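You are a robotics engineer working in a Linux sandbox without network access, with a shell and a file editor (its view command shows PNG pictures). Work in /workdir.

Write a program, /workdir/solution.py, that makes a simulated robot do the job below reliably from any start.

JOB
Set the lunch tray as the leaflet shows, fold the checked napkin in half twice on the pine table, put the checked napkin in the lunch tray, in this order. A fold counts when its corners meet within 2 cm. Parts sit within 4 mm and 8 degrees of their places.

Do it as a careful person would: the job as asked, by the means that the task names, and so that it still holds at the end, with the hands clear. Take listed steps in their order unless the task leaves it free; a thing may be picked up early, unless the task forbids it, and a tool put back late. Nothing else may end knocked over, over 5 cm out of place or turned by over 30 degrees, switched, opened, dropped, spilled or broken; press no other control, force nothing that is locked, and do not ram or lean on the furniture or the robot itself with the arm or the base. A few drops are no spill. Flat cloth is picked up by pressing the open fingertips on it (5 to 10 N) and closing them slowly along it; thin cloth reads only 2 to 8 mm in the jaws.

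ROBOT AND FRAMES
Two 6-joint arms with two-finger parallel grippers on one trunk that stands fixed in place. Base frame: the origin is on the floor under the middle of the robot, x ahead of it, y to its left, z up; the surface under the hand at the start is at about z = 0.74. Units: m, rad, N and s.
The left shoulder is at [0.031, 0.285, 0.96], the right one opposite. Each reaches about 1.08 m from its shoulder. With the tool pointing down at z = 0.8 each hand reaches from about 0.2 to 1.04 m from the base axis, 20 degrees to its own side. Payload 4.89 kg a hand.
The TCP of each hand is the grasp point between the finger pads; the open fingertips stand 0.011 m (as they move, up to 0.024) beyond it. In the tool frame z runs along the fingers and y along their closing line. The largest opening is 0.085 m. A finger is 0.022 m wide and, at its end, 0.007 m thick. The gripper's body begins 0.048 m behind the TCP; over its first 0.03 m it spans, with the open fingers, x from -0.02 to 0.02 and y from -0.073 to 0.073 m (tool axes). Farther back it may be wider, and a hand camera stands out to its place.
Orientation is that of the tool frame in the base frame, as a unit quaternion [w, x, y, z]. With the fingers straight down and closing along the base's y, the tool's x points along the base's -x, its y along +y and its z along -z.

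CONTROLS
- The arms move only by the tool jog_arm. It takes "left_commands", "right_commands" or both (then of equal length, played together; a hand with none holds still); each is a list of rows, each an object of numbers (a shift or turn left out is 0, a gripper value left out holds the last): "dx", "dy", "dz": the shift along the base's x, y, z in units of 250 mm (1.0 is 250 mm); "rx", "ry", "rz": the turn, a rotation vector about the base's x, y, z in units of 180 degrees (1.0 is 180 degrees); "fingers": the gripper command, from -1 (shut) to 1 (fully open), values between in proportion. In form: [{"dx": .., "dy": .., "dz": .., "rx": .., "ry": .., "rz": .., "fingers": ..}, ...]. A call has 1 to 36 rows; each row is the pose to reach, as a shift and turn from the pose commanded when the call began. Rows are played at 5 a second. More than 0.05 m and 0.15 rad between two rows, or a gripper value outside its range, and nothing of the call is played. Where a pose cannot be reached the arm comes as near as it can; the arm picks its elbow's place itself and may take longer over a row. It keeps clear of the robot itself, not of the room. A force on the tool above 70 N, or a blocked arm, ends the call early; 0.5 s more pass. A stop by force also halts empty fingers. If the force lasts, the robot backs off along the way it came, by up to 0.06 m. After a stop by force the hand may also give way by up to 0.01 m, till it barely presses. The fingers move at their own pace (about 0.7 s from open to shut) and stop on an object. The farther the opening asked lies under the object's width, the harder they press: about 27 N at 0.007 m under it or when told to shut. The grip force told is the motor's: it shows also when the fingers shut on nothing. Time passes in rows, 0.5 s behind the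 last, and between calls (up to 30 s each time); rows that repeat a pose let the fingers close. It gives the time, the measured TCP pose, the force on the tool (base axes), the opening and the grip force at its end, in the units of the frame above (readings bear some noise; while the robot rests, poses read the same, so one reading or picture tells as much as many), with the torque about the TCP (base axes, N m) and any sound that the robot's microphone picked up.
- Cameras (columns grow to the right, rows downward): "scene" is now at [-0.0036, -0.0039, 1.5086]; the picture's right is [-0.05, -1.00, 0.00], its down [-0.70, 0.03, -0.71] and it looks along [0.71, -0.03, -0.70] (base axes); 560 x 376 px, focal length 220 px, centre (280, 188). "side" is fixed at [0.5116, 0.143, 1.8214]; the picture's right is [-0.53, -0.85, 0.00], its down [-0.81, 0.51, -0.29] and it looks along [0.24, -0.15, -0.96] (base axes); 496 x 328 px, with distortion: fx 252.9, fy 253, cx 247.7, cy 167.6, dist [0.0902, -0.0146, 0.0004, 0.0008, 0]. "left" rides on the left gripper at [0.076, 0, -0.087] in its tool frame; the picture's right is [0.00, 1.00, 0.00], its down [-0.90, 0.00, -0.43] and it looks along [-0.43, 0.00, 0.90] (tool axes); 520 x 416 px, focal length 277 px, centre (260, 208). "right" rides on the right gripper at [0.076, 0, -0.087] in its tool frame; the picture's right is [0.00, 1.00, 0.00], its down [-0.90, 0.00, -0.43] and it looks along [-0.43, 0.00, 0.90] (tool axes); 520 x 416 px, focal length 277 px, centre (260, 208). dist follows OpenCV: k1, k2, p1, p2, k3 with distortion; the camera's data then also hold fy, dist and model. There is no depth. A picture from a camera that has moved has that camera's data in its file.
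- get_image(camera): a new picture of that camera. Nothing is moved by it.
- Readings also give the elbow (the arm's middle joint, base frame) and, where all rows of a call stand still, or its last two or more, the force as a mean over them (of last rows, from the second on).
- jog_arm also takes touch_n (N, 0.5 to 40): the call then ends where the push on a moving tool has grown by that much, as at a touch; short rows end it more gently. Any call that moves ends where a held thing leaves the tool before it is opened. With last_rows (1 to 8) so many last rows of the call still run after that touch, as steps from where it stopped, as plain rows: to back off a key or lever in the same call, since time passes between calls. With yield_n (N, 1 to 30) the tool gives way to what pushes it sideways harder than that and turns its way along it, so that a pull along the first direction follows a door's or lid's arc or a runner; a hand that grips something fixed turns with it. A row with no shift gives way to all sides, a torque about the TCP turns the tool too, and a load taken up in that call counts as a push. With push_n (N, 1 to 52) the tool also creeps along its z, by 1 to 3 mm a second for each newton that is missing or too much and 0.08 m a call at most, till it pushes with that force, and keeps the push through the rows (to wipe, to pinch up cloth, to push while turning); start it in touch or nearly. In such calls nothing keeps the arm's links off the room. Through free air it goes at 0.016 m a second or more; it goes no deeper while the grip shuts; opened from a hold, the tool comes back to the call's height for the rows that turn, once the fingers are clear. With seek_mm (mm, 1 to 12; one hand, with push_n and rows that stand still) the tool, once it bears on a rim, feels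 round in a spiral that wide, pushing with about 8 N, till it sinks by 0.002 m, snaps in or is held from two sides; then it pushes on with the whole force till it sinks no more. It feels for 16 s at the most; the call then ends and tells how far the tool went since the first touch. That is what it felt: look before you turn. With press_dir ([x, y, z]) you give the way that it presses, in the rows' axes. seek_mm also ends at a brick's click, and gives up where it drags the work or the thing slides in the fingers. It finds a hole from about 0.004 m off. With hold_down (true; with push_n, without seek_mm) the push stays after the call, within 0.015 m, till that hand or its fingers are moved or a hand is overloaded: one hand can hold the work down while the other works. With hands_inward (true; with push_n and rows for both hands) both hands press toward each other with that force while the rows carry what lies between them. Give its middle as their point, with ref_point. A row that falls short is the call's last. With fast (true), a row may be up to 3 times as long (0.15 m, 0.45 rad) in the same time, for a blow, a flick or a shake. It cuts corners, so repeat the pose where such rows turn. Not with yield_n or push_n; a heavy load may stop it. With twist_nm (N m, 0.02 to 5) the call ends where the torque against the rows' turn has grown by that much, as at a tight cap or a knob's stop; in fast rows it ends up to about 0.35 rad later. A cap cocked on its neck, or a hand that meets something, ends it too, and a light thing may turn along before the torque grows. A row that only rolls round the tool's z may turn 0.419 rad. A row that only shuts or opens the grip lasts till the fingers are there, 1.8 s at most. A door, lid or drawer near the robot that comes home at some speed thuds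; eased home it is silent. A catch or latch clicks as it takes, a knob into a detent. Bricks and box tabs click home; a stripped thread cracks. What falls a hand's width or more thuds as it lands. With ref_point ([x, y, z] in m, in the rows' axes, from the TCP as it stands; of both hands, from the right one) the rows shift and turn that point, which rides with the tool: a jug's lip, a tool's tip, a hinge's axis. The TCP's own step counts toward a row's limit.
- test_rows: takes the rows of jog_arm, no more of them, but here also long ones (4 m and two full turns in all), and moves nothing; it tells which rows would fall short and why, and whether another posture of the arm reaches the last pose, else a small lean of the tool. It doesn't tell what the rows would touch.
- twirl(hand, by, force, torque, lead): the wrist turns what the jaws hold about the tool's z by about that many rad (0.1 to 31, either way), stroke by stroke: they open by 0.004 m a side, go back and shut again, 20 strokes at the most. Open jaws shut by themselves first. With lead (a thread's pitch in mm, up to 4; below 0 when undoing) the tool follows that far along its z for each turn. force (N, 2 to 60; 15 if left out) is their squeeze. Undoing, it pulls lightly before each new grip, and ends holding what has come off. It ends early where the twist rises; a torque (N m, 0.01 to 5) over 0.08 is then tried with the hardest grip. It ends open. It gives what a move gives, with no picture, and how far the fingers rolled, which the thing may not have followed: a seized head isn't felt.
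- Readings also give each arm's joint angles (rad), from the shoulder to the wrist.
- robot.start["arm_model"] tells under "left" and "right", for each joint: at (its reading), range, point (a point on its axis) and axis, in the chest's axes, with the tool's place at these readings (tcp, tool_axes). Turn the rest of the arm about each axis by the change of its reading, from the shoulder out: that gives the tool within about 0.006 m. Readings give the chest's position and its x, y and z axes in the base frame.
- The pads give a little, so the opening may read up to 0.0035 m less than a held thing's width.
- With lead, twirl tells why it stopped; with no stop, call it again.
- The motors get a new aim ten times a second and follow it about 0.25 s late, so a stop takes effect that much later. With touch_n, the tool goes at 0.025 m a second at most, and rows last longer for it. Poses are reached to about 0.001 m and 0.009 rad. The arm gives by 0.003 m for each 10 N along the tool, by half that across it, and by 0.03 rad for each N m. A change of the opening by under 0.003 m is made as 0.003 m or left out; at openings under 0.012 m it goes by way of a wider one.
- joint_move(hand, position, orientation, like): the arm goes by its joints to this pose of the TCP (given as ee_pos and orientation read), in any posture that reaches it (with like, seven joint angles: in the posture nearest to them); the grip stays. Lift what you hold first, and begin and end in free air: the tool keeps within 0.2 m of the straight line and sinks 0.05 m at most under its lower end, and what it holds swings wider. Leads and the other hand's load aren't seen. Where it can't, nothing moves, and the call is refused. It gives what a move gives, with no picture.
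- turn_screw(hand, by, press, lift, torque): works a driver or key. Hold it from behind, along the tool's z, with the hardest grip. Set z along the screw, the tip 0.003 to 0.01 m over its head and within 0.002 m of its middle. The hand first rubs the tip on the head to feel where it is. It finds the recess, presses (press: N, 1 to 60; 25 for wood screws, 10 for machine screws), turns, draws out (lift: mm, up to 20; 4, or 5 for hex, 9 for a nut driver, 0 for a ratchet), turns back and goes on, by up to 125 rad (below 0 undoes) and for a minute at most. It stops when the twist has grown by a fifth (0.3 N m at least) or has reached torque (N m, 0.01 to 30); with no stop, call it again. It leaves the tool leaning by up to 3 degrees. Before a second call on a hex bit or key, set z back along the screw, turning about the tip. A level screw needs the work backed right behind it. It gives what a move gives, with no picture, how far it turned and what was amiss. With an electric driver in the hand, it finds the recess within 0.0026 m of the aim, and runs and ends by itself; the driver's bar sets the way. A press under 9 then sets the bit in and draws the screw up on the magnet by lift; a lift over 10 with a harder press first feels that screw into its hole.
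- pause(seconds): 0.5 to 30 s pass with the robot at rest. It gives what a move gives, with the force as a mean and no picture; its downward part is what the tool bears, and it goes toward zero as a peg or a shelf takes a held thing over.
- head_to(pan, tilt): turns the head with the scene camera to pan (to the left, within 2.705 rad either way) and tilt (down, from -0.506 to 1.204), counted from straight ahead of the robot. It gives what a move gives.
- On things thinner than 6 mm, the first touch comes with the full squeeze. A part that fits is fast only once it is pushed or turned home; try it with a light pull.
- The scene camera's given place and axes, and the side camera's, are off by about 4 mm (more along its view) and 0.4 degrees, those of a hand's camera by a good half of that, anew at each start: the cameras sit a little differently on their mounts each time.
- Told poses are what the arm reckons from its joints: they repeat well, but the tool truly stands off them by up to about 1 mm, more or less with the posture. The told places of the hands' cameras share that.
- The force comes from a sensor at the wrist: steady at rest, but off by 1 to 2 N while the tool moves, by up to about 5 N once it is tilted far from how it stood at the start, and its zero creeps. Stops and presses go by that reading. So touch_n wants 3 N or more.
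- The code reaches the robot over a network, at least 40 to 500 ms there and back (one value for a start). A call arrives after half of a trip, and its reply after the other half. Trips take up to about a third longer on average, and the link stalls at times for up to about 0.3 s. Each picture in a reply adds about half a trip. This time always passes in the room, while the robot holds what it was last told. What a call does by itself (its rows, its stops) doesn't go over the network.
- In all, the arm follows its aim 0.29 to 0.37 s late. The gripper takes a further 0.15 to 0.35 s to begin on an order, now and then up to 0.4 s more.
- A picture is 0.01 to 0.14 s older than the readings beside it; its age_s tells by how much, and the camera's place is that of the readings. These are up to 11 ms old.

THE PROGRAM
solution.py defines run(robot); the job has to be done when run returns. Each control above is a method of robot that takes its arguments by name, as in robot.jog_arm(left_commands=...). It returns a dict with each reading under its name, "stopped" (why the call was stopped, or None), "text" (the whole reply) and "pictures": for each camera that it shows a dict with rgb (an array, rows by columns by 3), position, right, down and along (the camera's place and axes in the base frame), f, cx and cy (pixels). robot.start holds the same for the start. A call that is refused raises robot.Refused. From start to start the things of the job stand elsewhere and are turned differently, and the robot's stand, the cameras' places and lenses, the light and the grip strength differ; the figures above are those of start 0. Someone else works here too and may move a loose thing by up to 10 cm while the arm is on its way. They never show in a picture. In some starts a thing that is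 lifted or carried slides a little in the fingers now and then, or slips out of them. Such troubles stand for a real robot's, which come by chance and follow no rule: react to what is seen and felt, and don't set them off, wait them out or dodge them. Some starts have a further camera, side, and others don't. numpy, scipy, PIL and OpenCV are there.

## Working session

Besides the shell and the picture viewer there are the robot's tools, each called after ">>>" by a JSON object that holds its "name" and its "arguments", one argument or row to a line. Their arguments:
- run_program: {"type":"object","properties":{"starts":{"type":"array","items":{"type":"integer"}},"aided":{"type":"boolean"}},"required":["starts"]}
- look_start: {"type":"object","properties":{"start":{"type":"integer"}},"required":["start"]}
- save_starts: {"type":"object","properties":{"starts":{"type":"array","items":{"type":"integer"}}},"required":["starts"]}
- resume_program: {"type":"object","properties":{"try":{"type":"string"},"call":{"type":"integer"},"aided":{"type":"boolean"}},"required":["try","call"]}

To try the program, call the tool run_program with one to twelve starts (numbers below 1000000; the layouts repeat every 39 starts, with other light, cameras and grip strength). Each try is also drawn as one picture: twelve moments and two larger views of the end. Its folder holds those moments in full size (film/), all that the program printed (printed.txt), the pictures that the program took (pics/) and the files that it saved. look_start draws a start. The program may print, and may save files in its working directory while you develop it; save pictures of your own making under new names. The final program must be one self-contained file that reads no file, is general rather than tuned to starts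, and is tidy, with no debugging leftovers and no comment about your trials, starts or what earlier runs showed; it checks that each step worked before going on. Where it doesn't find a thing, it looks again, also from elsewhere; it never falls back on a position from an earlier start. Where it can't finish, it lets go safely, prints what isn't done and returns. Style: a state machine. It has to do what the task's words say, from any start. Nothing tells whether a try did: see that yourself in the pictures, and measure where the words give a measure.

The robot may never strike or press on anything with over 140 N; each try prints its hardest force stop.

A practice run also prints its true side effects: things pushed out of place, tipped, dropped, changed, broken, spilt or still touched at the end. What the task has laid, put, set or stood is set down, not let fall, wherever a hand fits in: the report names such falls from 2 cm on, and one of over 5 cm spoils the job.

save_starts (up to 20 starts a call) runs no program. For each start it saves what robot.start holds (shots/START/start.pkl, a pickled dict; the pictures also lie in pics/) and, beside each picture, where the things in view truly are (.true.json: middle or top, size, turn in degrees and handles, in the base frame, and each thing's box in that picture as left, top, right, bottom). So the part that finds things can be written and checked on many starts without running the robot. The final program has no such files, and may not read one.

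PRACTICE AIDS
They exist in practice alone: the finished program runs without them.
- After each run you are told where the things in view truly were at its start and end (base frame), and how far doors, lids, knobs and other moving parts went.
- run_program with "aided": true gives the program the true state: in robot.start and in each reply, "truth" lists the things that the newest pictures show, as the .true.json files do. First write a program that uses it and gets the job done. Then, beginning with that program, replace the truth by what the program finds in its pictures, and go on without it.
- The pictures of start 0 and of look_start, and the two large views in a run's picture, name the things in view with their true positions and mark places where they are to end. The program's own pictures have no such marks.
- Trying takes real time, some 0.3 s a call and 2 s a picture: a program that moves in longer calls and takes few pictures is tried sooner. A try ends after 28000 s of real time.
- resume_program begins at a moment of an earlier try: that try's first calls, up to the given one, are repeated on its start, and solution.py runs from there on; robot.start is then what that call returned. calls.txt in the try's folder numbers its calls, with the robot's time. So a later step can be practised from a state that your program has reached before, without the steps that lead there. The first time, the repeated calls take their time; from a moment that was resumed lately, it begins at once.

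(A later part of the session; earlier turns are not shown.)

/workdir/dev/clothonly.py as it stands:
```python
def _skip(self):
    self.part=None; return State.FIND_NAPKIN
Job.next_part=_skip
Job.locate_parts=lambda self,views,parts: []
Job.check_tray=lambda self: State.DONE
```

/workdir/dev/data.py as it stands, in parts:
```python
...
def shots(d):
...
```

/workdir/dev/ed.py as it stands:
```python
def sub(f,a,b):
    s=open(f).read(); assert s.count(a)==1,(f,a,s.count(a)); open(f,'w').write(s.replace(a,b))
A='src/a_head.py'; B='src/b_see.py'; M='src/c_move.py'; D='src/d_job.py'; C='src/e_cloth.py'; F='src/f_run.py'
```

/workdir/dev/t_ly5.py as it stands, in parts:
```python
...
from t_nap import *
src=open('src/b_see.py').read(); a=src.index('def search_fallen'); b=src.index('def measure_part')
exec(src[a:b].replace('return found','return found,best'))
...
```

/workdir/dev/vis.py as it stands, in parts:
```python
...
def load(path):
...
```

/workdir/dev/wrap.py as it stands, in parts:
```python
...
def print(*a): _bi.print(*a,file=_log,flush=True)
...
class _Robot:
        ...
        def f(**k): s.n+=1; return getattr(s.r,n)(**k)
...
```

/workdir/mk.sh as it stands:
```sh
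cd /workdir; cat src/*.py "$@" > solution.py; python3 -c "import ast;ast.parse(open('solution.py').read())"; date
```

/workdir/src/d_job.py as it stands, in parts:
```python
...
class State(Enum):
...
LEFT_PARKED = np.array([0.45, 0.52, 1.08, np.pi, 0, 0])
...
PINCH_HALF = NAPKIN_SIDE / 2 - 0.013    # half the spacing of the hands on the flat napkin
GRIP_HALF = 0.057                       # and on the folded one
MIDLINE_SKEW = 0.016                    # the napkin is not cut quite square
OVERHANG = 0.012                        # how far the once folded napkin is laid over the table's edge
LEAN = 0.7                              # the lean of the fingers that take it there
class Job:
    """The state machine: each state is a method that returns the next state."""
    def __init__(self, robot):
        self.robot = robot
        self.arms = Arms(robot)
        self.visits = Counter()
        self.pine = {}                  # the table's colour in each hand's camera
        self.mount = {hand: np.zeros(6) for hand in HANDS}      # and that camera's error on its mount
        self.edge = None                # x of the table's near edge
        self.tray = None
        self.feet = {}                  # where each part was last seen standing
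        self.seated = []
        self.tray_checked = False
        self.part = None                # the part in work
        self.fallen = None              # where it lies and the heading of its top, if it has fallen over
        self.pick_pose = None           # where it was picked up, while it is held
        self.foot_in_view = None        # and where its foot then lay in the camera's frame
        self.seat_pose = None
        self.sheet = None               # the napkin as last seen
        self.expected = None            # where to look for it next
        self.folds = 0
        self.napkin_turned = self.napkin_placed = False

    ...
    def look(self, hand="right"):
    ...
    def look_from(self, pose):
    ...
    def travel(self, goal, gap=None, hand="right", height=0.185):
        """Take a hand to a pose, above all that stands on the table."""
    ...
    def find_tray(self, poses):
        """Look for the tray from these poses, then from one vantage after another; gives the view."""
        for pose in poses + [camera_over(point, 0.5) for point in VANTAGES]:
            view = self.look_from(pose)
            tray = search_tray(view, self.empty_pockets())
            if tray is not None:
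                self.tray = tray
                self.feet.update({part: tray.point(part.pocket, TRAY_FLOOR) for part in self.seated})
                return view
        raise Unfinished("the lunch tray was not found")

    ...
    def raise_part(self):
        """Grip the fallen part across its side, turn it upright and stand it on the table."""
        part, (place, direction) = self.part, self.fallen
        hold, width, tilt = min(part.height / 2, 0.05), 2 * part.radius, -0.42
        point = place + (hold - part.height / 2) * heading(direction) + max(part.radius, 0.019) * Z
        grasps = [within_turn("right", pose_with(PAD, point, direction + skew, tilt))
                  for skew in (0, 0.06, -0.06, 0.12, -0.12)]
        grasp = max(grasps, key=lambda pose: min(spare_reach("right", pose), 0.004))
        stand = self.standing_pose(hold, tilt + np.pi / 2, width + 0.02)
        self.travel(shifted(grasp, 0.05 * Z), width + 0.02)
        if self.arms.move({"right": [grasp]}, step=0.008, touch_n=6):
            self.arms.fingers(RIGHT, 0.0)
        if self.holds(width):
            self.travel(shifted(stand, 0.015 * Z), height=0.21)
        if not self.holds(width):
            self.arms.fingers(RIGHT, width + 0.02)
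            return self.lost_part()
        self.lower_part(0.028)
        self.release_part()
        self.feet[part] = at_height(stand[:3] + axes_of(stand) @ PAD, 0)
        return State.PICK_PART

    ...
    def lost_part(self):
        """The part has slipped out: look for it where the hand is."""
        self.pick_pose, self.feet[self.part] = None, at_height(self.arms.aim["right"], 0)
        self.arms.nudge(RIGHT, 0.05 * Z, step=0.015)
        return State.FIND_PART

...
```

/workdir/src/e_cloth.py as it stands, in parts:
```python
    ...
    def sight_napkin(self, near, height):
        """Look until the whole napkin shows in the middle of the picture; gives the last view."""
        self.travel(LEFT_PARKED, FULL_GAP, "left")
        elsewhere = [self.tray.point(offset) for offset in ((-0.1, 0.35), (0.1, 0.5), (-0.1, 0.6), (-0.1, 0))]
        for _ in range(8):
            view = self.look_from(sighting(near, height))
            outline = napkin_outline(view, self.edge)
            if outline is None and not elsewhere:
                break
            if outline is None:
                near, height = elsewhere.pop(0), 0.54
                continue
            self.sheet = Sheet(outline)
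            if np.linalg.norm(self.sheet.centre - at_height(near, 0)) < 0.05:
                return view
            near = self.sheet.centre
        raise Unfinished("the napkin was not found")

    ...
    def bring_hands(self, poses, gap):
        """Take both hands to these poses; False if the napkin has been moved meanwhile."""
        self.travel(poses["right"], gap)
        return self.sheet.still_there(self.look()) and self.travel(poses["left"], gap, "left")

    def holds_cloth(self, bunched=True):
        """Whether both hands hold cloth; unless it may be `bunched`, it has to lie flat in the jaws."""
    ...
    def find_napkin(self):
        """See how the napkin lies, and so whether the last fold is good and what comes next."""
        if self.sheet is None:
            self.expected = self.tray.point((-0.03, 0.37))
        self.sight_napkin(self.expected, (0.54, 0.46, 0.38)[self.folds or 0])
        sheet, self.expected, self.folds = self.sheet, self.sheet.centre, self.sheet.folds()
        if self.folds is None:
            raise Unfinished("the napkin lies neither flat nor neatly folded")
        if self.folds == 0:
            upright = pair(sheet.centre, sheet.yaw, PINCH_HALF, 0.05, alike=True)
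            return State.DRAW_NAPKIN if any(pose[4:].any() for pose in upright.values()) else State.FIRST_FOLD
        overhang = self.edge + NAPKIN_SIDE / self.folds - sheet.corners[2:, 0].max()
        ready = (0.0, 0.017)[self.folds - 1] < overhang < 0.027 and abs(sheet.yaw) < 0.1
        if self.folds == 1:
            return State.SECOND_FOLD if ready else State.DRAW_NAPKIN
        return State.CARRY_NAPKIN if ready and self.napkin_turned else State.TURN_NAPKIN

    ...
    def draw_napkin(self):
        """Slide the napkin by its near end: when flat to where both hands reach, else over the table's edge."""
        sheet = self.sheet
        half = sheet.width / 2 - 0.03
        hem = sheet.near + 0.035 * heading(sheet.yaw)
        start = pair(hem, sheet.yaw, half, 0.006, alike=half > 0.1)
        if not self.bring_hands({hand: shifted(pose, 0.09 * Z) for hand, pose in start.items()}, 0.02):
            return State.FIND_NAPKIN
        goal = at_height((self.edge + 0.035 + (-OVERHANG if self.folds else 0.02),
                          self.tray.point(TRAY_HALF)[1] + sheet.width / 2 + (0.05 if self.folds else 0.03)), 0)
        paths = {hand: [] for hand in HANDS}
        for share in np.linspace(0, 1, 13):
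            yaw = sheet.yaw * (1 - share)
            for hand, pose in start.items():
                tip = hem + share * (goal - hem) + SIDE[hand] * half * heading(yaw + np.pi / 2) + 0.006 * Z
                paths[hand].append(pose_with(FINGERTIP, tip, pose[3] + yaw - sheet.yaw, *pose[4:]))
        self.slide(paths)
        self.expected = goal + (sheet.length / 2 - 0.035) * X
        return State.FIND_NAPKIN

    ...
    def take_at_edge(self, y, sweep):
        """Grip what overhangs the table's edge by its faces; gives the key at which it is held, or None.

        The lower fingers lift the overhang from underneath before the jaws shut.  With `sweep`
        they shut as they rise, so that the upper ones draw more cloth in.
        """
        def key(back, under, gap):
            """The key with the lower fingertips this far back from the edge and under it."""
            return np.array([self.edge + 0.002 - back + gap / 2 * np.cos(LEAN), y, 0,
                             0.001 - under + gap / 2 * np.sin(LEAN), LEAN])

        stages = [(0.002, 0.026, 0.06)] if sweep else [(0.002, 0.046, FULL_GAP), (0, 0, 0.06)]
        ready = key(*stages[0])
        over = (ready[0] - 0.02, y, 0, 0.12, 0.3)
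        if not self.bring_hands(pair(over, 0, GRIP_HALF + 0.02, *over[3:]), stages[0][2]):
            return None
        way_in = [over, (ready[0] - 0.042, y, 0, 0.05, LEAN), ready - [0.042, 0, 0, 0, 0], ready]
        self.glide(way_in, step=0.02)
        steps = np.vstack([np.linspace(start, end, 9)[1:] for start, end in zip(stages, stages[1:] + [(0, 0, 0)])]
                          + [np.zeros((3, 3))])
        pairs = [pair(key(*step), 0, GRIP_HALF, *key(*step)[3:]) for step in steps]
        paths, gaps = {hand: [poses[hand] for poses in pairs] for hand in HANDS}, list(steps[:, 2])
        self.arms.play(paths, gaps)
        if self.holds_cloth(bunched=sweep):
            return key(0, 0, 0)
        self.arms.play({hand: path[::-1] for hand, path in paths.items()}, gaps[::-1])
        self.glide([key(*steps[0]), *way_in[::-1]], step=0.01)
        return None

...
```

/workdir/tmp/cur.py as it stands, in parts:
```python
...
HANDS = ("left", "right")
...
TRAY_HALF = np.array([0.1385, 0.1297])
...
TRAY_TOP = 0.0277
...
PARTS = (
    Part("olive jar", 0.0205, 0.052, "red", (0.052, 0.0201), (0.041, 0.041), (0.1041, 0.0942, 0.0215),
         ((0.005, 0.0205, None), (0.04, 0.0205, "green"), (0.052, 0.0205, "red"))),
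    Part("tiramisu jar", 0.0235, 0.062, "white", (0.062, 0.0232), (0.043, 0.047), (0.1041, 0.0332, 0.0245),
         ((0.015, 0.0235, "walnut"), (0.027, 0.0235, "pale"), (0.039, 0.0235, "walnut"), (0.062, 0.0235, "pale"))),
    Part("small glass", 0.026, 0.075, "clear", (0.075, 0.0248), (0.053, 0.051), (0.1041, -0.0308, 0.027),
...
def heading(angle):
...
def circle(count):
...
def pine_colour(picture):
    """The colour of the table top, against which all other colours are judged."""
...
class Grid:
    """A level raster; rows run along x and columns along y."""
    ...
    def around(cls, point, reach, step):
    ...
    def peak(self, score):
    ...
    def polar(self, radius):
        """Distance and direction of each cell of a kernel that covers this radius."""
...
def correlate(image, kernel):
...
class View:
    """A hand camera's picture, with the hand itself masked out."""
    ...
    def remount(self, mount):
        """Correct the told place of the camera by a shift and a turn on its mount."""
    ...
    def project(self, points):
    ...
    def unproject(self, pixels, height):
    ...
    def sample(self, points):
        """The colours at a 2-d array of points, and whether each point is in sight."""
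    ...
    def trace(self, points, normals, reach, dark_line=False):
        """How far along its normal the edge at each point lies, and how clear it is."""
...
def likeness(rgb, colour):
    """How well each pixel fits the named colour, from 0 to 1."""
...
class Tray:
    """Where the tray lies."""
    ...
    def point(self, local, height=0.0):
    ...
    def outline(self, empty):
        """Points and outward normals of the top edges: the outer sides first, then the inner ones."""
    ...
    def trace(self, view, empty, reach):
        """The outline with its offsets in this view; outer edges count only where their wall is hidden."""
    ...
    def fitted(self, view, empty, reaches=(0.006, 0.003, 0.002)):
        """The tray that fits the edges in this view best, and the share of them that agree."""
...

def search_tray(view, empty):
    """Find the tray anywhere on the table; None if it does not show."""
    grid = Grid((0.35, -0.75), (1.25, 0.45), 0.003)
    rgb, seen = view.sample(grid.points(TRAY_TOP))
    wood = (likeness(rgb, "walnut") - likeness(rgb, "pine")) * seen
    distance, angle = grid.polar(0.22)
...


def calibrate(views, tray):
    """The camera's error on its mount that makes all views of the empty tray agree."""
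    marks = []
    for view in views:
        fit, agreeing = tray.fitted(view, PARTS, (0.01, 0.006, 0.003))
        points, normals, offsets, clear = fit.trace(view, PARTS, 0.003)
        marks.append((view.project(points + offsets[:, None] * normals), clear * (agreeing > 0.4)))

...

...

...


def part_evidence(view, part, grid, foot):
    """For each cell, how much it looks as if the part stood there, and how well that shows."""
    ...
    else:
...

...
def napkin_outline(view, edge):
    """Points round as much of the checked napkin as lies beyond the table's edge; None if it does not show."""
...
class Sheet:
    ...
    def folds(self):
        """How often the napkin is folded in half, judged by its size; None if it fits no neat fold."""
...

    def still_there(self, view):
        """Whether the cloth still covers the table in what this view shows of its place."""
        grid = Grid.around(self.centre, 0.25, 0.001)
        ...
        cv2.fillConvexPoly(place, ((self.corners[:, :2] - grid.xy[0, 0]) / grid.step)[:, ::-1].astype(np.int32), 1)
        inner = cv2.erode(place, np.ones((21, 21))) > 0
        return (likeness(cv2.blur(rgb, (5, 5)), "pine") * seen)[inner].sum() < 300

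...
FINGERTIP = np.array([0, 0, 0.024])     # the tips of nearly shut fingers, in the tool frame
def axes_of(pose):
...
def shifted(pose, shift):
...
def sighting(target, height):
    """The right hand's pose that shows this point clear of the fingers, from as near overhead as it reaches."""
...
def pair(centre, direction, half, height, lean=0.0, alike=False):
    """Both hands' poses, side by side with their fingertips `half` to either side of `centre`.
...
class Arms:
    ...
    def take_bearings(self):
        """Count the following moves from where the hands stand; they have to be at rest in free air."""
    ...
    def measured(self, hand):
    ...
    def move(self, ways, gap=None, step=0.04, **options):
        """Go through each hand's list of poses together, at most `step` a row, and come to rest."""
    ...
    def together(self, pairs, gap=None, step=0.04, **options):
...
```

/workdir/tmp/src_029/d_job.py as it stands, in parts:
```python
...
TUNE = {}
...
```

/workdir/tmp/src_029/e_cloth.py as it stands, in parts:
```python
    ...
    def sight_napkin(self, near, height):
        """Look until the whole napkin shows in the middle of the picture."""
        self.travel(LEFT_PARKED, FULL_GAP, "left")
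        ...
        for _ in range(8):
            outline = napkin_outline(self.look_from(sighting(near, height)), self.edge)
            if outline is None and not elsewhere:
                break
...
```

View /workdir/tmp/m.png

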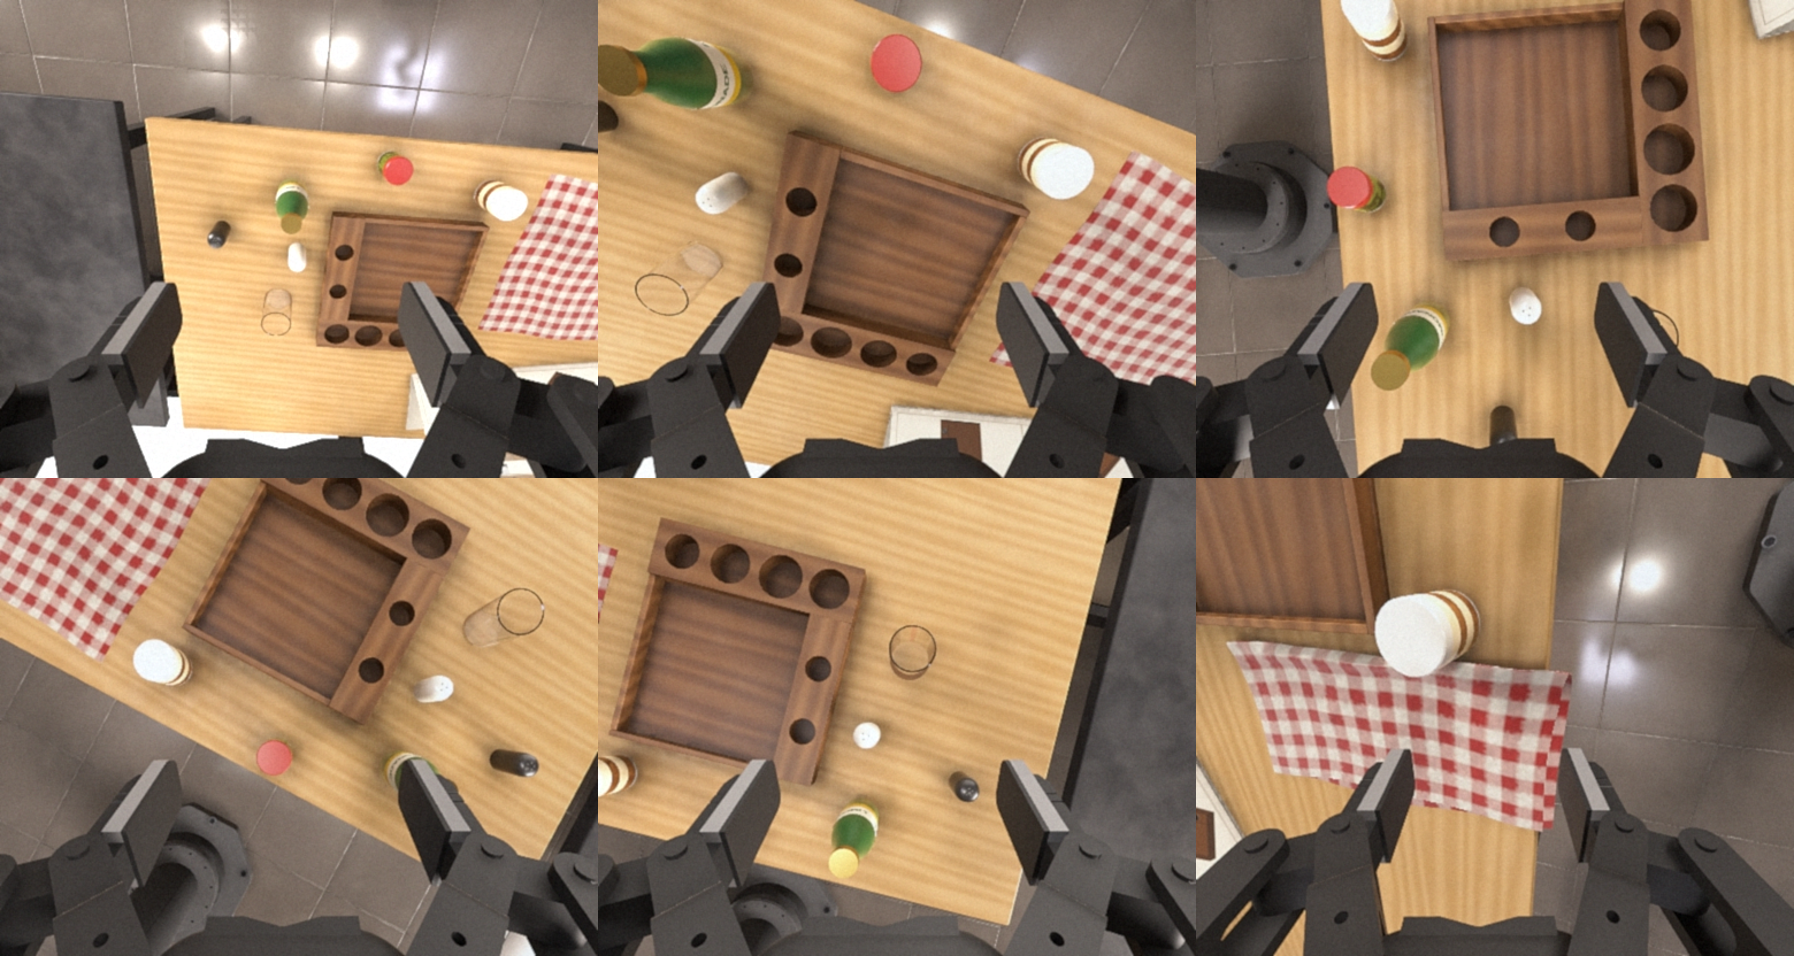

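```bash
cd /workdir && cat dev/data.py | head -40; cat > dev/t_cal.py <<'EOF'
import sys,glob,json,time,numpy as np
sys.path.insert(0,'/workdir/tmp'); sys.path.insert(0,'/workdir/dev')
import cur; from cur import *
from PIL import Image
def pic(f):
    j=json.load(open(f[:-4]+'.json')); j={k:np.array(v) if isinstance(v,list) else v for k,v in j.items()}; j['rgb']=np.array(Image.open(f).convert('RGB')); return j
def surveys():
    seen=set()
    for d in sorted(glob.glob('/workdir/runs/0[3-9]*'),reverse=True):
        s=d.split('start')[1]
        try: S=json.load(open(d+'/shots.json'))
        except: continue
        if s in seen or len(S)<5 or not all(x['tag'].startswith('SURVEY') for x in S[:5]): continue
        T=[t for x in S for t in x['truth'] or [] if t['name']=='lunch tray' and 'top' in t]
        if not T: continue
        seen.add(s)
        P=sorted(f for f in glob.glob(d+'/pics/*right.png') if '/000' not in f)[:5]
        yield d,P,np.array(T[0]['top'][:2])+[0.031,-0.022]
if __name__=='__main__':
    E=[]
    for d,P,true in surveys():
        p=[pic(f) for f in P]; pine=pine_colour(p[0]); V=[View(x,0.085,pine,np.zeros(6)) for x in p]
        t=search_tray(V[0],PARTS)
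        if t is None: print(d,'none'); continue
        first=t.centre[:2]-true; t0=time.process_time()
        m,t=calibrate(V,t); dt=time.process_time()-t0; e=t.centre[:2]-true; ag=[t.fitted(v,PARTS,(0.003,))[1] for v in V]
        E.append(np.linalg.norm(e))
        if E[-1]>0.0025 or min(ag)<0.6: print(d[14:],'first',(first*1000).round(1),'err',(e*1000).round(1),'yaw %.4f'%t.yaw,np.round(ag,2),'%.1fs'%dt)
    print(len(E),'median %.2f p90 %.2f max %.2f'%tuple(1000*np.percentile(E,[50,90,100])))
EOF
cat src/*.py > tmp/cur.py; time python3 dev/t_cal.py
```

```text
import json,glob,numpy as np
from vis import load
def shots(d):
    L=json.load(open(d+'/shots.json')); F=[f for f in sorted(glob.glob(d+'/pics/*.png')) if '/000' not in f]
    out=[]; tr={}
    for l,f in zip(L,F):
        for t in l['truth'] or []: tr[t['name']+('_top' if 'top' in t else '')]=t
        out.append(dict(l,file=f,T=dict(tr)))
    return out
064_start4295 first [ 9.7 -2.3] err [ 2.6 -1. ] yaw 0.0009 [0.84 0.82 0.91 0.92 0.86] 0.2s
064_start4007 first [-9.3 -7.8] err [-7.4 -7.2] yaw -0.0075 [0.81 0.62 0.36 0.44 0.3 ] 0.2s
045_start13 first [-4.8 -3.8] err [-0.9 -2.8] yaw -0.0025 [0.72 0.77 0.97 0.83 0.97] 0.2s
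045_start11 first [ 0.5 -5.7] err [ 0.4 -2.8] yaw -0.0002 [0.94 0.96 0.99 0.98 0.96] 0.4s
035_start2010 first [6.6 0.3] err [ 2.2 -1.5] yaw 0.0006 [0.8  0.85 0.97 0.95 0.97] 0.3s
67 median 1.16 p90 2.20 max 10.35
real	0m37.140s
user	0m40.150s
sys	0m0.678s
```

```bash
cd /workdir && python3 - <<'EOF'
import sys; sys.path.insert(0,'dev')
from ed import *
sub(B,'''    marks = []
    for view in views:
        fit, agreeing = tray.fitted(view, PARTS, (0.01, 0.006, 0.003))
''','''    marks = []
    starts = [tray] + [Tray(tray.centre + shift, tray.yaw) for shift in 0.014 * circle(8)]
    for view in views:
        fit, agreeing = max((start.fitted(view, PARTS, (0.01, 0.006, 0.003)) for start in starts), key=lambda f: f[1])
''')
sub(B,'clear * (agreeing > 0.4)))','clear * (agreeing > 0.5)))')
EOF
cat src/*.py > tmp/cur.py; python3 dev/t_cal.py; sed 's/m,t=calibrate(V,t);/m,t=calibrate(V,t); m,t=calibrate(V,t);/' dev/t_cal.py > tmp/t_cal2.py; python3 tmp/t_cal2.py
```

```text
064_start4295 first [ 9.7 -2.3] err [4. 0.] yaw -0.0071 [0.76 0.46 0.44 0.5  0.61] 0.9s
045_start13 first [-4.8 -3.8] err [-0.7 -2.7] yaw -0.0021 [0.72 0.77 0.97 0.86 0.98] 0.8s
045_start11 first [ 0.5 -5.7] err [ 0.4 -2.8] yaw -0.0002 [0.94 0.96 0.99 0.98 0.96] 0.5s
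67 median 1.15 p90 2.22 max 4.01
045_start13 first [-4.8 -3.8] err [-0.6 -2.6] yaw -0.0017 [0.73 0.82 0.97 0.85 0.97] 1.3s
045_start11 first [ 0.5 -5.7] err [ 0.4 -2.8] yaw -0.0001 [0.94 0.96 0.99 0.98 0.96] 1.5s
67 median 1.13 p90 1.95 max 2.82
```

```bash
cd /workdir && cat > tmp/t_cal3.py <<'EOF'
import sys; sys.path.insert(0,'/workdir/dev')
from t_cal import *
d,P,true=next(x for x in surveys() if '4295' in x[0])
p=[pic(f) for f in P]; pine=pine_colour(p[0]); V=[View(x,0.085,pine,np.zeros(6)) for x in p]
tray=search_tray(V[0],PARTS)
starts = [tray] + [Tray(tray.centre + shift, tray.yaw) for shift in 0.014 * circle(8)]
for v in V:
    F=[s.fitted(v,PARTS,(0.01,0.006,0.003)) for s in starts]
    s=search_tray(v,PARTS)
    print([(*((f.centre[:2]-true)*1000).round().astype(int).tolist(),round(float(a),2)) for f,a in F], None if s is None else ((s.centre[:2]-true)*1000).round())
EOF
python3 tmp/t_cal3.py
```

```text
[(10, -2, 0.49), (22, -3, 0.56), (18, 8, 0.46), (9, 1, 0.66), (-1, 5, 0.48), (-1, -2, 0.48), (0, -13, 0.55), (10, -13, 0.5), (22, -14, 0.57)] [10. -2.]
[(7, -3, 0.39), (23, -3, 0.37), (22, 8, 0.34), (7, 2, 0.5), (7, 1, 0.4), (-2, -1, 0.34), (7, -3, 0.42), (8, -14, 0.37), (21, -15, 0.4)] None
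[(3, -3, 0.39), (23, -3, 0.41), (19, 9, 0.29), (3, 8, 0.35), (3, -3, 0.4), (3, -3, 0.4), (3, -3, 0.4), (3, -14, 0.38), (16, -14, 0.3)] None
[(2, -2, 0.46), (23, -2, 0.43), (20, 11, 0.32), (3, 8, 0.37), (2, -2, 0.46), (2, -2, 0.46), (2, -2, 0.45), (3, -13, 0.42), (21, -14, 0.36)] [ 2. -2.]
[(1, 2, 0.4), (22, -6, 0.33), (17, 2, 0.46), (1, 2, 0.4), (1, 2, 0.4), (1, 2, 0.4), (1, -10, 0.35), (11, -10, 0.35), (14, -10, 0.32)] [1. 2.]
```

```bash
cd /workdir && python3 - <<'EOF'
s=open('src/b_see.py').read()
a=s.index('def search_tray'); b=s.index('def part_evidence')
s=s[:a]+'''def rough_tray(view, grid):
    """Where in the grid the tray's dark wood stands out best from the table, and how well."""
    rgb, seen = view.sample(grid.points(TRAY_TOP))
    wood = (likeness(rgb, "walnut") - likeness(rgb, "pine")) * seen
    distance, angle = grid.polar(0.22)
    found = []
    for yaw in np.arange(-0.4, 0.41, 0.05):
        beyond = np.maximum(np.abs(distance * np.cos(angle - yaw)) - TRAY_HALF[0],
                            np.abs(distance * np.sin(angle - yaw)) - TRAY_HALF[1])
        inside, outside = (beyond < 0) & (beyond > -0.025), (beyond > 0) & (beyond < 0.025)
        centre, score = grid.peak(correlate(wood, inside / inside.sum() - outside / outside.sum()))
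        found.append((Tray(centre, yaw), score))
    return max(found, key=lambda candidate: candidate[1])


def search_tray(view, empty):
    """Find the tray anywhere on the table; None if it does not show."""
    tray, score = rough_tray(view, Grid((0.35, -0.75), (1.25, 0.45), 0.003))
    tray, agreeing = tray.fitted(view, empty, (0.012, 0.008, 0.005, 0.003))
    return tray if score > 0.5 and agreeing > 0.35 else None


def calibrate(views, tray):
    """The camera's error on its mount that makes all views of the empty tray agree, and the tray."""
    def misfit(values):
        points, normals = Tray(values[6:8], values[8]).outline(PARTS)
        for view in views:
            view.remount(values[:6])
        return np.concatenate([((view.unproject(pixels, TRAY_TOP) - points) * normals).sum(axis=1)
                               for view, (pixels, _) in zip(views, marks)])

    def cost(values, weights):
        return np.r_[misfit(values) * weights / 0.003, values[:3] / 0.002, values[3:6] / 0.004]

    guess = np.r_[np.zeros(6), tray.centre[:2], tray.yaw]
    starts = [rough_tray(view, Grid.around(tray.centre, 0.22, 0.003))[0] for view in views]
    for least in (0.25, 0.4, 0.5):
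        marks = []
        for view, start in zip(views, starts):
            fit, agreeing = start.fitted(view, PARTS, (0.01, 0.006, 0.003))
            points, normals, offsets, clear = fit.trace(view, PARTS, 0.003)
            marks.append((view.project(points + offsets[:, None] * normals), clear * (agreeing > least)))
        for width in (0.005, 0.002, 0.001, 0.001):
            weights = np.concatenate([clear for _, clear in marks]) / (1 + (misfit(guess) / width) ** 2)
            guess = least_squares(cost, guess, args=(weights,), x_scale=0.001).x
        misfit(guess)
        starts = [Tray(guess[6:8], guess[8])] * len(views)
    return guess[:6], starts[0]


'''+s[b:]
open('src/b_see.py','w').write(s)
EOF
cat src/*.py > tmp/cur.py; python3 dev/t_cal.py
cat > tmp/t_cal4.py <<'EOF'
import sys,importlib; sys.path.insert(0,'/workdir/dev')
from t_cal import *
M=importlib.import_module(sys.argv[1]); rng=np.random.default_rng(1); E=[]; none=0
for d,P,true in surveys():
    p=[pic(f) for f in P]; pine=pine_colour(p[0])
    for k in range(2):
        sh=rng.normal(size=3)*[0.0015,0.0015,0.003]; R=Rotation.from_rotvec(rng.normal(size=3)*0.0035).as_matrix(); q=[]
        for x in p:
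            A=np.column_stack([x[k] for k in ('right','down','along')]); y=dict(x); y['position']=x['position']+A@sh; y['right'],y['down'],y['along']=(A@R).T; q.append(y)
        V=[M.View(x,0.085,pine,np.zeros(6)) for x in q]
        t=M.search_tray(V[0],M.PARTS)
        if t is None: none+=1; t=M.Tray(true+rng.normal(size=2)*0.006,0)
        m,t=M.calibrate(V,t); E.append(np.linalg.norm(t.centre[:2]-true))
print(sys.argv[1],len(E),'none',none,'median %.2f p90 %.2f'%tuple(1000*np.percentile(E,[50,90])),np.round(1000*np.sort(E)[-8:],1))
EOF
(python3 tmp/t_cal4.py cur & python3 tmp/t_cal4.py final_053; wait)
```

```text
045_start13 first [-4.8 -3.8] err [-0.6 -2.7] yaw -0.0017 [0.73 0.81 0.97 0.85 0.97] 1.1s
045_start11 first [ 0.5 -5.7] err [ 0.4 -2.8] yaw -0.0001 [0.94 0.96 0.99 0.98 0.96] 1.2s
67 median 1.13 p90 1.94 max 2.82
final_053 134 none 0 median 1.28 p90 4.26 [ 6.8  6.9  7.2  7.5  8.   8.3  8.4 13. ]
cur 134 none 0 median 1.15 p90 2.00 [2.4 2.5 2.5 2.6 2.7 2.8 2.8 2.8]
```

```bash
cd /workdir && python3 - <<'EOF'
import sys; sys.path.insert(0,'dev')
from ed import *
sub(D,'OVERHANG = 0.012 ','OVERHANG = 0.015 ')
sub(C,'''        half = sheet.width / 2 - 0.03
        hem = sheet.near + 0.035 * heading(sheet.yaw)
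        start = pair(hem, sheet.yaw, half, 0.006, alike=half > 0.1)
        if not self.bring_hands({hand: shifted(pose, 0.09 * Z) for hand, pose in start.items()}, 0.02):
            return State.FIND_NAPKIN
''','''        half = GRIP_HALF if self.folds else sheet.width / 2 - 0.03
        hem = sheet.near + 0.035 * heading(sheet.yaw)
        start = pair(hem, sheet.yaw, half, 0.006, alike=not self.folds)
        if not self.bring_hands(pair(hem, sheet.yaw, max(half, APPROACH_HALF), 0.096, alike=not self.folds), 0.02):
            return State.FIND_NAPKIN
''')
sub(C,'pair(over, 0, GRIP_HALF + 0.02, *over[3:])','pair(over, 0, APPROACH_HALF, *over[3:])')
sub(D,'''GRIP_HALF = 0.057                       # and on the folded one
''','''GRIP_HALF = 0.057                       # on the folded one, with the wrists just clear of each other
APPROACH_HALF = 0.08                    # and while one hand comes up to the other
''')
EOF
cat > dev/exp28.py <<'EOF'
def survey(self):
    self.arms.move({"left": [LEFT_PARKED]}, 0.002)
    A=self.arms
    p=pair((0.6,0.15),0,0.09,0.15)
    self.travel(p['right'],0.002); self.travel(p['left'],0.002,'left')
    for x,y,lean,d in ((0.52,0.15,0,0),(0.52,0.15,0.7,0),(0.65,0.15,0,0),(0.65,0.15,0,0.15),(0.65,0.15,0,-0.15),(0.65,0.15,0.7,0),(0.75,0.15,-0.25,0),(0.75,-0.05,0.5,0)):
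        A.together([pair((x,y),d,0.07,0.2,lean)]); A.take_bearings()
        A.together([pair((x,y),d,0.04,0.2,lean)],step=0.001,touch_n=4)
        T=[A.measured(h)[:3]+axes_of(A.measured(h))@FINGERTIP for h in HANDS]
        print('LIMIT',x,y,lean,d,'half %.4f'%(np.linalg.norm(T[0]-T[1])/2),(A.reading['stopped'] or '')[:80])
        A.together([pair((x,y),d,0.07,0.2,lean)]); A.take_bearings()
    return State.DONE
Job.survey=survey
EOF
sh mk.sh dev/wrap.py dev/exp28.py
```

```text
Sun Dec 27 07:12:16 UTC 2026
```

>>> {"name": "run_program", "arguments": {
  "starts": [4005],
  "aided": true
}}

```text
start 4005: the program ran to its end; ended at 79 s after 27 calls; force stops 0; side effects: none; picture: runs/065_start4005/film.png
truly, at the start (base frame, m): olive jar middle [0.713, -0.115, 0.766], turned -164.0 degrees; tiramisu jar middle [0.698, -0.016, 0.771], turned 145.0 degrees; small glass middle [0.697, -0.24, 0.777], turned 32.0 degrees; lemonade bottle middle [0.846, -0.501, 0.809], turned -114.0 degrees; salt cellar middle [0.976, -0.331, 0.768], turned 97.0 degrees; pepper pot middle [0.869, -0.357, 0.768], turned 64.0 degrees; checked napkin middle [0.846, 0.233, 0.74], its own corners [[0.68, 0.401, 0.741], [0.68, 0.078, 0.741], [1.002, 0.072, 0.741], [1.002, 0.395, 0.741]], 100% lying open; pine table top [0.992, 0.08, 0.74], turned -90.0 degrees; lunch tray top [0.863, -0.123, 0.746], turned -90.0 degrees; lunch tray middle [0.894, -0.145, 0.754], turned -90.0 degrees
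truly, at the end (base frame, m): olive jar middle [0.713, -0.115, 0.766], turned -164.0 degrees; tiramisu jar middle [0.698, -0.016, 0.771], turned 145.0 degrees; small glass middle [0.697, -0.24, 0.777], turned 32.0 degrees; lemonade bottle middle [0.846, -0.501, 0.809], turned -114.0 degrees; salt cellar middle [0.976, -0.331, 0.768], turned 97.0 degrees; pepper pot middle [0.869, -0.357, 0.768], turned 64.0 degrees; checked napkin middle [0.846, 0.233, 0.74], its own corners [[0.68, 0.401, 0.741], [0.68, 0.078, 0.741], [1.002, 0.072, 0.741], [1.002, 0.395, 0.741]], 100% lying open; pine table top [0.992, 0.08, 0.74], turned -90.0 degrees; lunch tray top [0.863, -0.123, 0.746], turned -90.0 degrees; lunch tray middle [0.894, -0.145, 0.754], turned -90.0 degrees
```

```bash
cd /workdir && grep -E "LIMIT|Stopped|CRASH|Error|touch_n" runs/065_start4005/log.txt | cut -c1-170
```

```text
  #5 t17 l32 [0.5199, 0.2027, 0.9636] F[0.2, 1.0, -0.5] g0.0025 r32 [0.5201, 0.0967, 0.9641] F[0.2, -1.0, 0.5] g0.0025 {'touch_n': 4} STOP stopped in row 21 (left hand): 
LIMIT 0.52 0.15 0 0 half 0.0529 stopped in row 21 (left hand): the force on the tool changed by as much as was a
  #8 t26 l32 [0.5047, 0.203, 0.9579] F[0.2, 0.7, -2.0] g0.0025 r32 [0.505, 0.0974, 0.9583] F[-0.3, -1.5, 1.8] g0.0025 {'touch_n': 4} STOP stopped in row 20 (right hand): 
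LIMIT 0.52 0.15 0.7 0 half 0.0527 stopped in row 20 (right hand): the force on the tool changed by as much as was 
  #11 t34 l32 [0.6502, 0.2031, 0.9639] F[-0.2, 0.0, 0.0] g0.0025 r32 [0.6506, 0.0973, 0.9639] F[-0.5, -1.2, 0.6] g0.0025 {'touch_n': 4} STOP stopped in row 20 (right hand
LIMIT 0.65 0.15 0 0 half 0.0528 stopped in row 20 (right hand): the force on the tool changed by as much as was 
  #14 t42 l32 [0.6419, 0.2022, 0.9637] F[0.1, 0.2, 0.0] g0.0025 r32 [0.6582, 0.0979, 0.9641] F[-0.1, -0.6, 0.5] g0.0025 {'touch_n': 4} STOP stopped in row 21 (right hand)
LIMIT 0.65 0.15 0 0.15 half 0.0527 stopped in row 21 (right hand): the force on the tool changed by as much as was 
  #17 t50 l32 [0.658, 0.2022, 0.964] F[0.2, 0.2, -0.3] g0.0025 r32 [0.6425, 0.0977, 0.964] F[-0.7, -0.8, 0.7] g0.0025 {'touch_n': 4} STOP stopped in row 21 (left hand): t
LIMIT 0.65 0.15 0 -0.15 half 0.0527 stopped in row 21 (left hand): the force on the tool changed by as much as was a
  #20 t59 l31 [0.6347, 0.2028, 0.9584] F[-0.2, 0.4, -2.2] g0.0025 r31 [0.6347, 0.097, 0.9588] F[0.2, -1.9, 1.2] g0.0025 {'touch_n': 4} STOP stopped in row 20 (right hand)
LIMIT 0.65 0.15 0.7 0 half 0.0528 stopped in row 20 (right hand): the force on the tool changed by as much as was 
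  #23 t69 l32 [0.7563, 0.1984, 0.9634] F[0.8, 0.7, 0.3] g0.0025 r32 [0.7525, 0.0999, 0.9639] F[-0.3, -2.0, 0.5] g0.0025 {'touch_n': 4} STOP stopped in row 25 (left hand):
LIMIT 0.75 0.15 -0.25 0 half 0.0482 stopped in row 25 (left hand): the force on the tool changed by as much as was a
  #26 t78 l32 [0.7393, 0.003, 0.9609] F[-0.7, 1.3, -1.6] g0.0025 r32 [0.7386, -0.1031, 0.9614] F[-0.5, -2.0, 1.1] g0.0025 {'touch_n': 4} STOP stopped in row 20 (left hand
LIMIT 0.75 -0.05 0.5 0 half 0.0530 stopped in row 20 (left hand): the force on the tool changed by as much as was a
```

```bash
cd /workdir && python3 - <<'EOF'
import sys; sys.path.insert(0,'dev')
from ed import *
sub(B,'''    def still_there(self, view):
        """Whether the cloth still covers the table in what this view shows of its place."""''','''    def still_there(self, view, margin):
        """Whether the cloth still covers its place, but for this margin, as far as the view shows it."""''')
sub(B,'''        inner = cv2.erode(place, np.ones((21, 21))) > 0
''','''        inner = cv2.distanceTransform(place, cv2.DIST_L2, 3) * grid.step > margin
''')
sub(C,'''        self.travel(poses["right"], gap)
        return self.sheet.still_there(self.look()) and self.travel(poses["left"], gap, "left")
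''','''        self.travel(poses["right"], gap)
        there = self.sheet.still_there(self.look(), 0.025 if self.seen_twice else 0.01)
        return there and self.travel(poses["left"], gap, "left")
''')
sub(C,'''        if self.sheet is None:
            self.expected = self.tray.point((-0.03, 0.37))
        self.sight_napkin(self.expected, (0.54, 0.46, 0.38)[self.folds or 0])
        sheet, self.expected, self.folds = self.sheet, self.sheet.centre, self.sheet.folds()
''','''        before = self.sheet
        if before is None:
            self.expected = self.tray.point((-0.03, 0.37))
        self.sight_napkin(self.expected, (0.54, 0.46, 0.38)[self.folds])
        sheet, self.expected, self.folds = self.sheet, self.sheet.centre, self.sheet.folds()
        self.seen_twice = before is not None and np.abs(sheet.corners - before.corners).max() < 0.004
''')
sub(D,'''        self.expected = None            # where to look for it next
''','''        self.seen_twice = False         # whether the look before showed it in the same place
        self.expected = None            # where to look for it next
''')
sub(C,'''        """Look until the whole napkin shows in the middle of the picture; gives the last view."""''','''        """Look until the whole napkin shows in the middle of the picture."""''')
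sub(C,'''            view = self.look_from(sighting(near, height))
            outline = napkin_outline(view, self.edge)
''','''            outline = napkin_outline(self.look_from(sighting(near, height)), self.edge)
''')
sub(C,'''                return view
            near = self.sheet.centre''','''                return
            near = self.sheet.centre''')
sub(D,'''        """The part has slipped out: look for it where the hand is."""
''','''        """The part has slipped out: look for it where the hand is."""
        print(f"The {self.part.name} is not in the hand; looking for it.")
''')
sub(D,'''        part, (place, direction) = self.part, self.fallen
''','''        part, (place, direction) = self.part, self.fallen
        print(f"The {part.name} has fallen over; standing it up.")
''')
EOF
cat > dev/exp29.py <<'EOF'
_ff=Job.first_fold
def _ff2(self):
    global OVERHANG
    o=OVERHANG; OVERHANG=TUNE.get('over',o); r=_ff(self); OVERHANG=o; return r
Job.first_fold=_ff2
VARIANTS.update({5:dict(over=-0.006),1:dict(over=-0.008),29:dict(over=0.036),17:dict(over=-0.005)})
EOF
sh mk.sh dev/wrap.py dev/ids.py dev/clothonly.py dev/exp29.py
```

```text
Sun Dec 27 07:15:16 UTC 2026
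```

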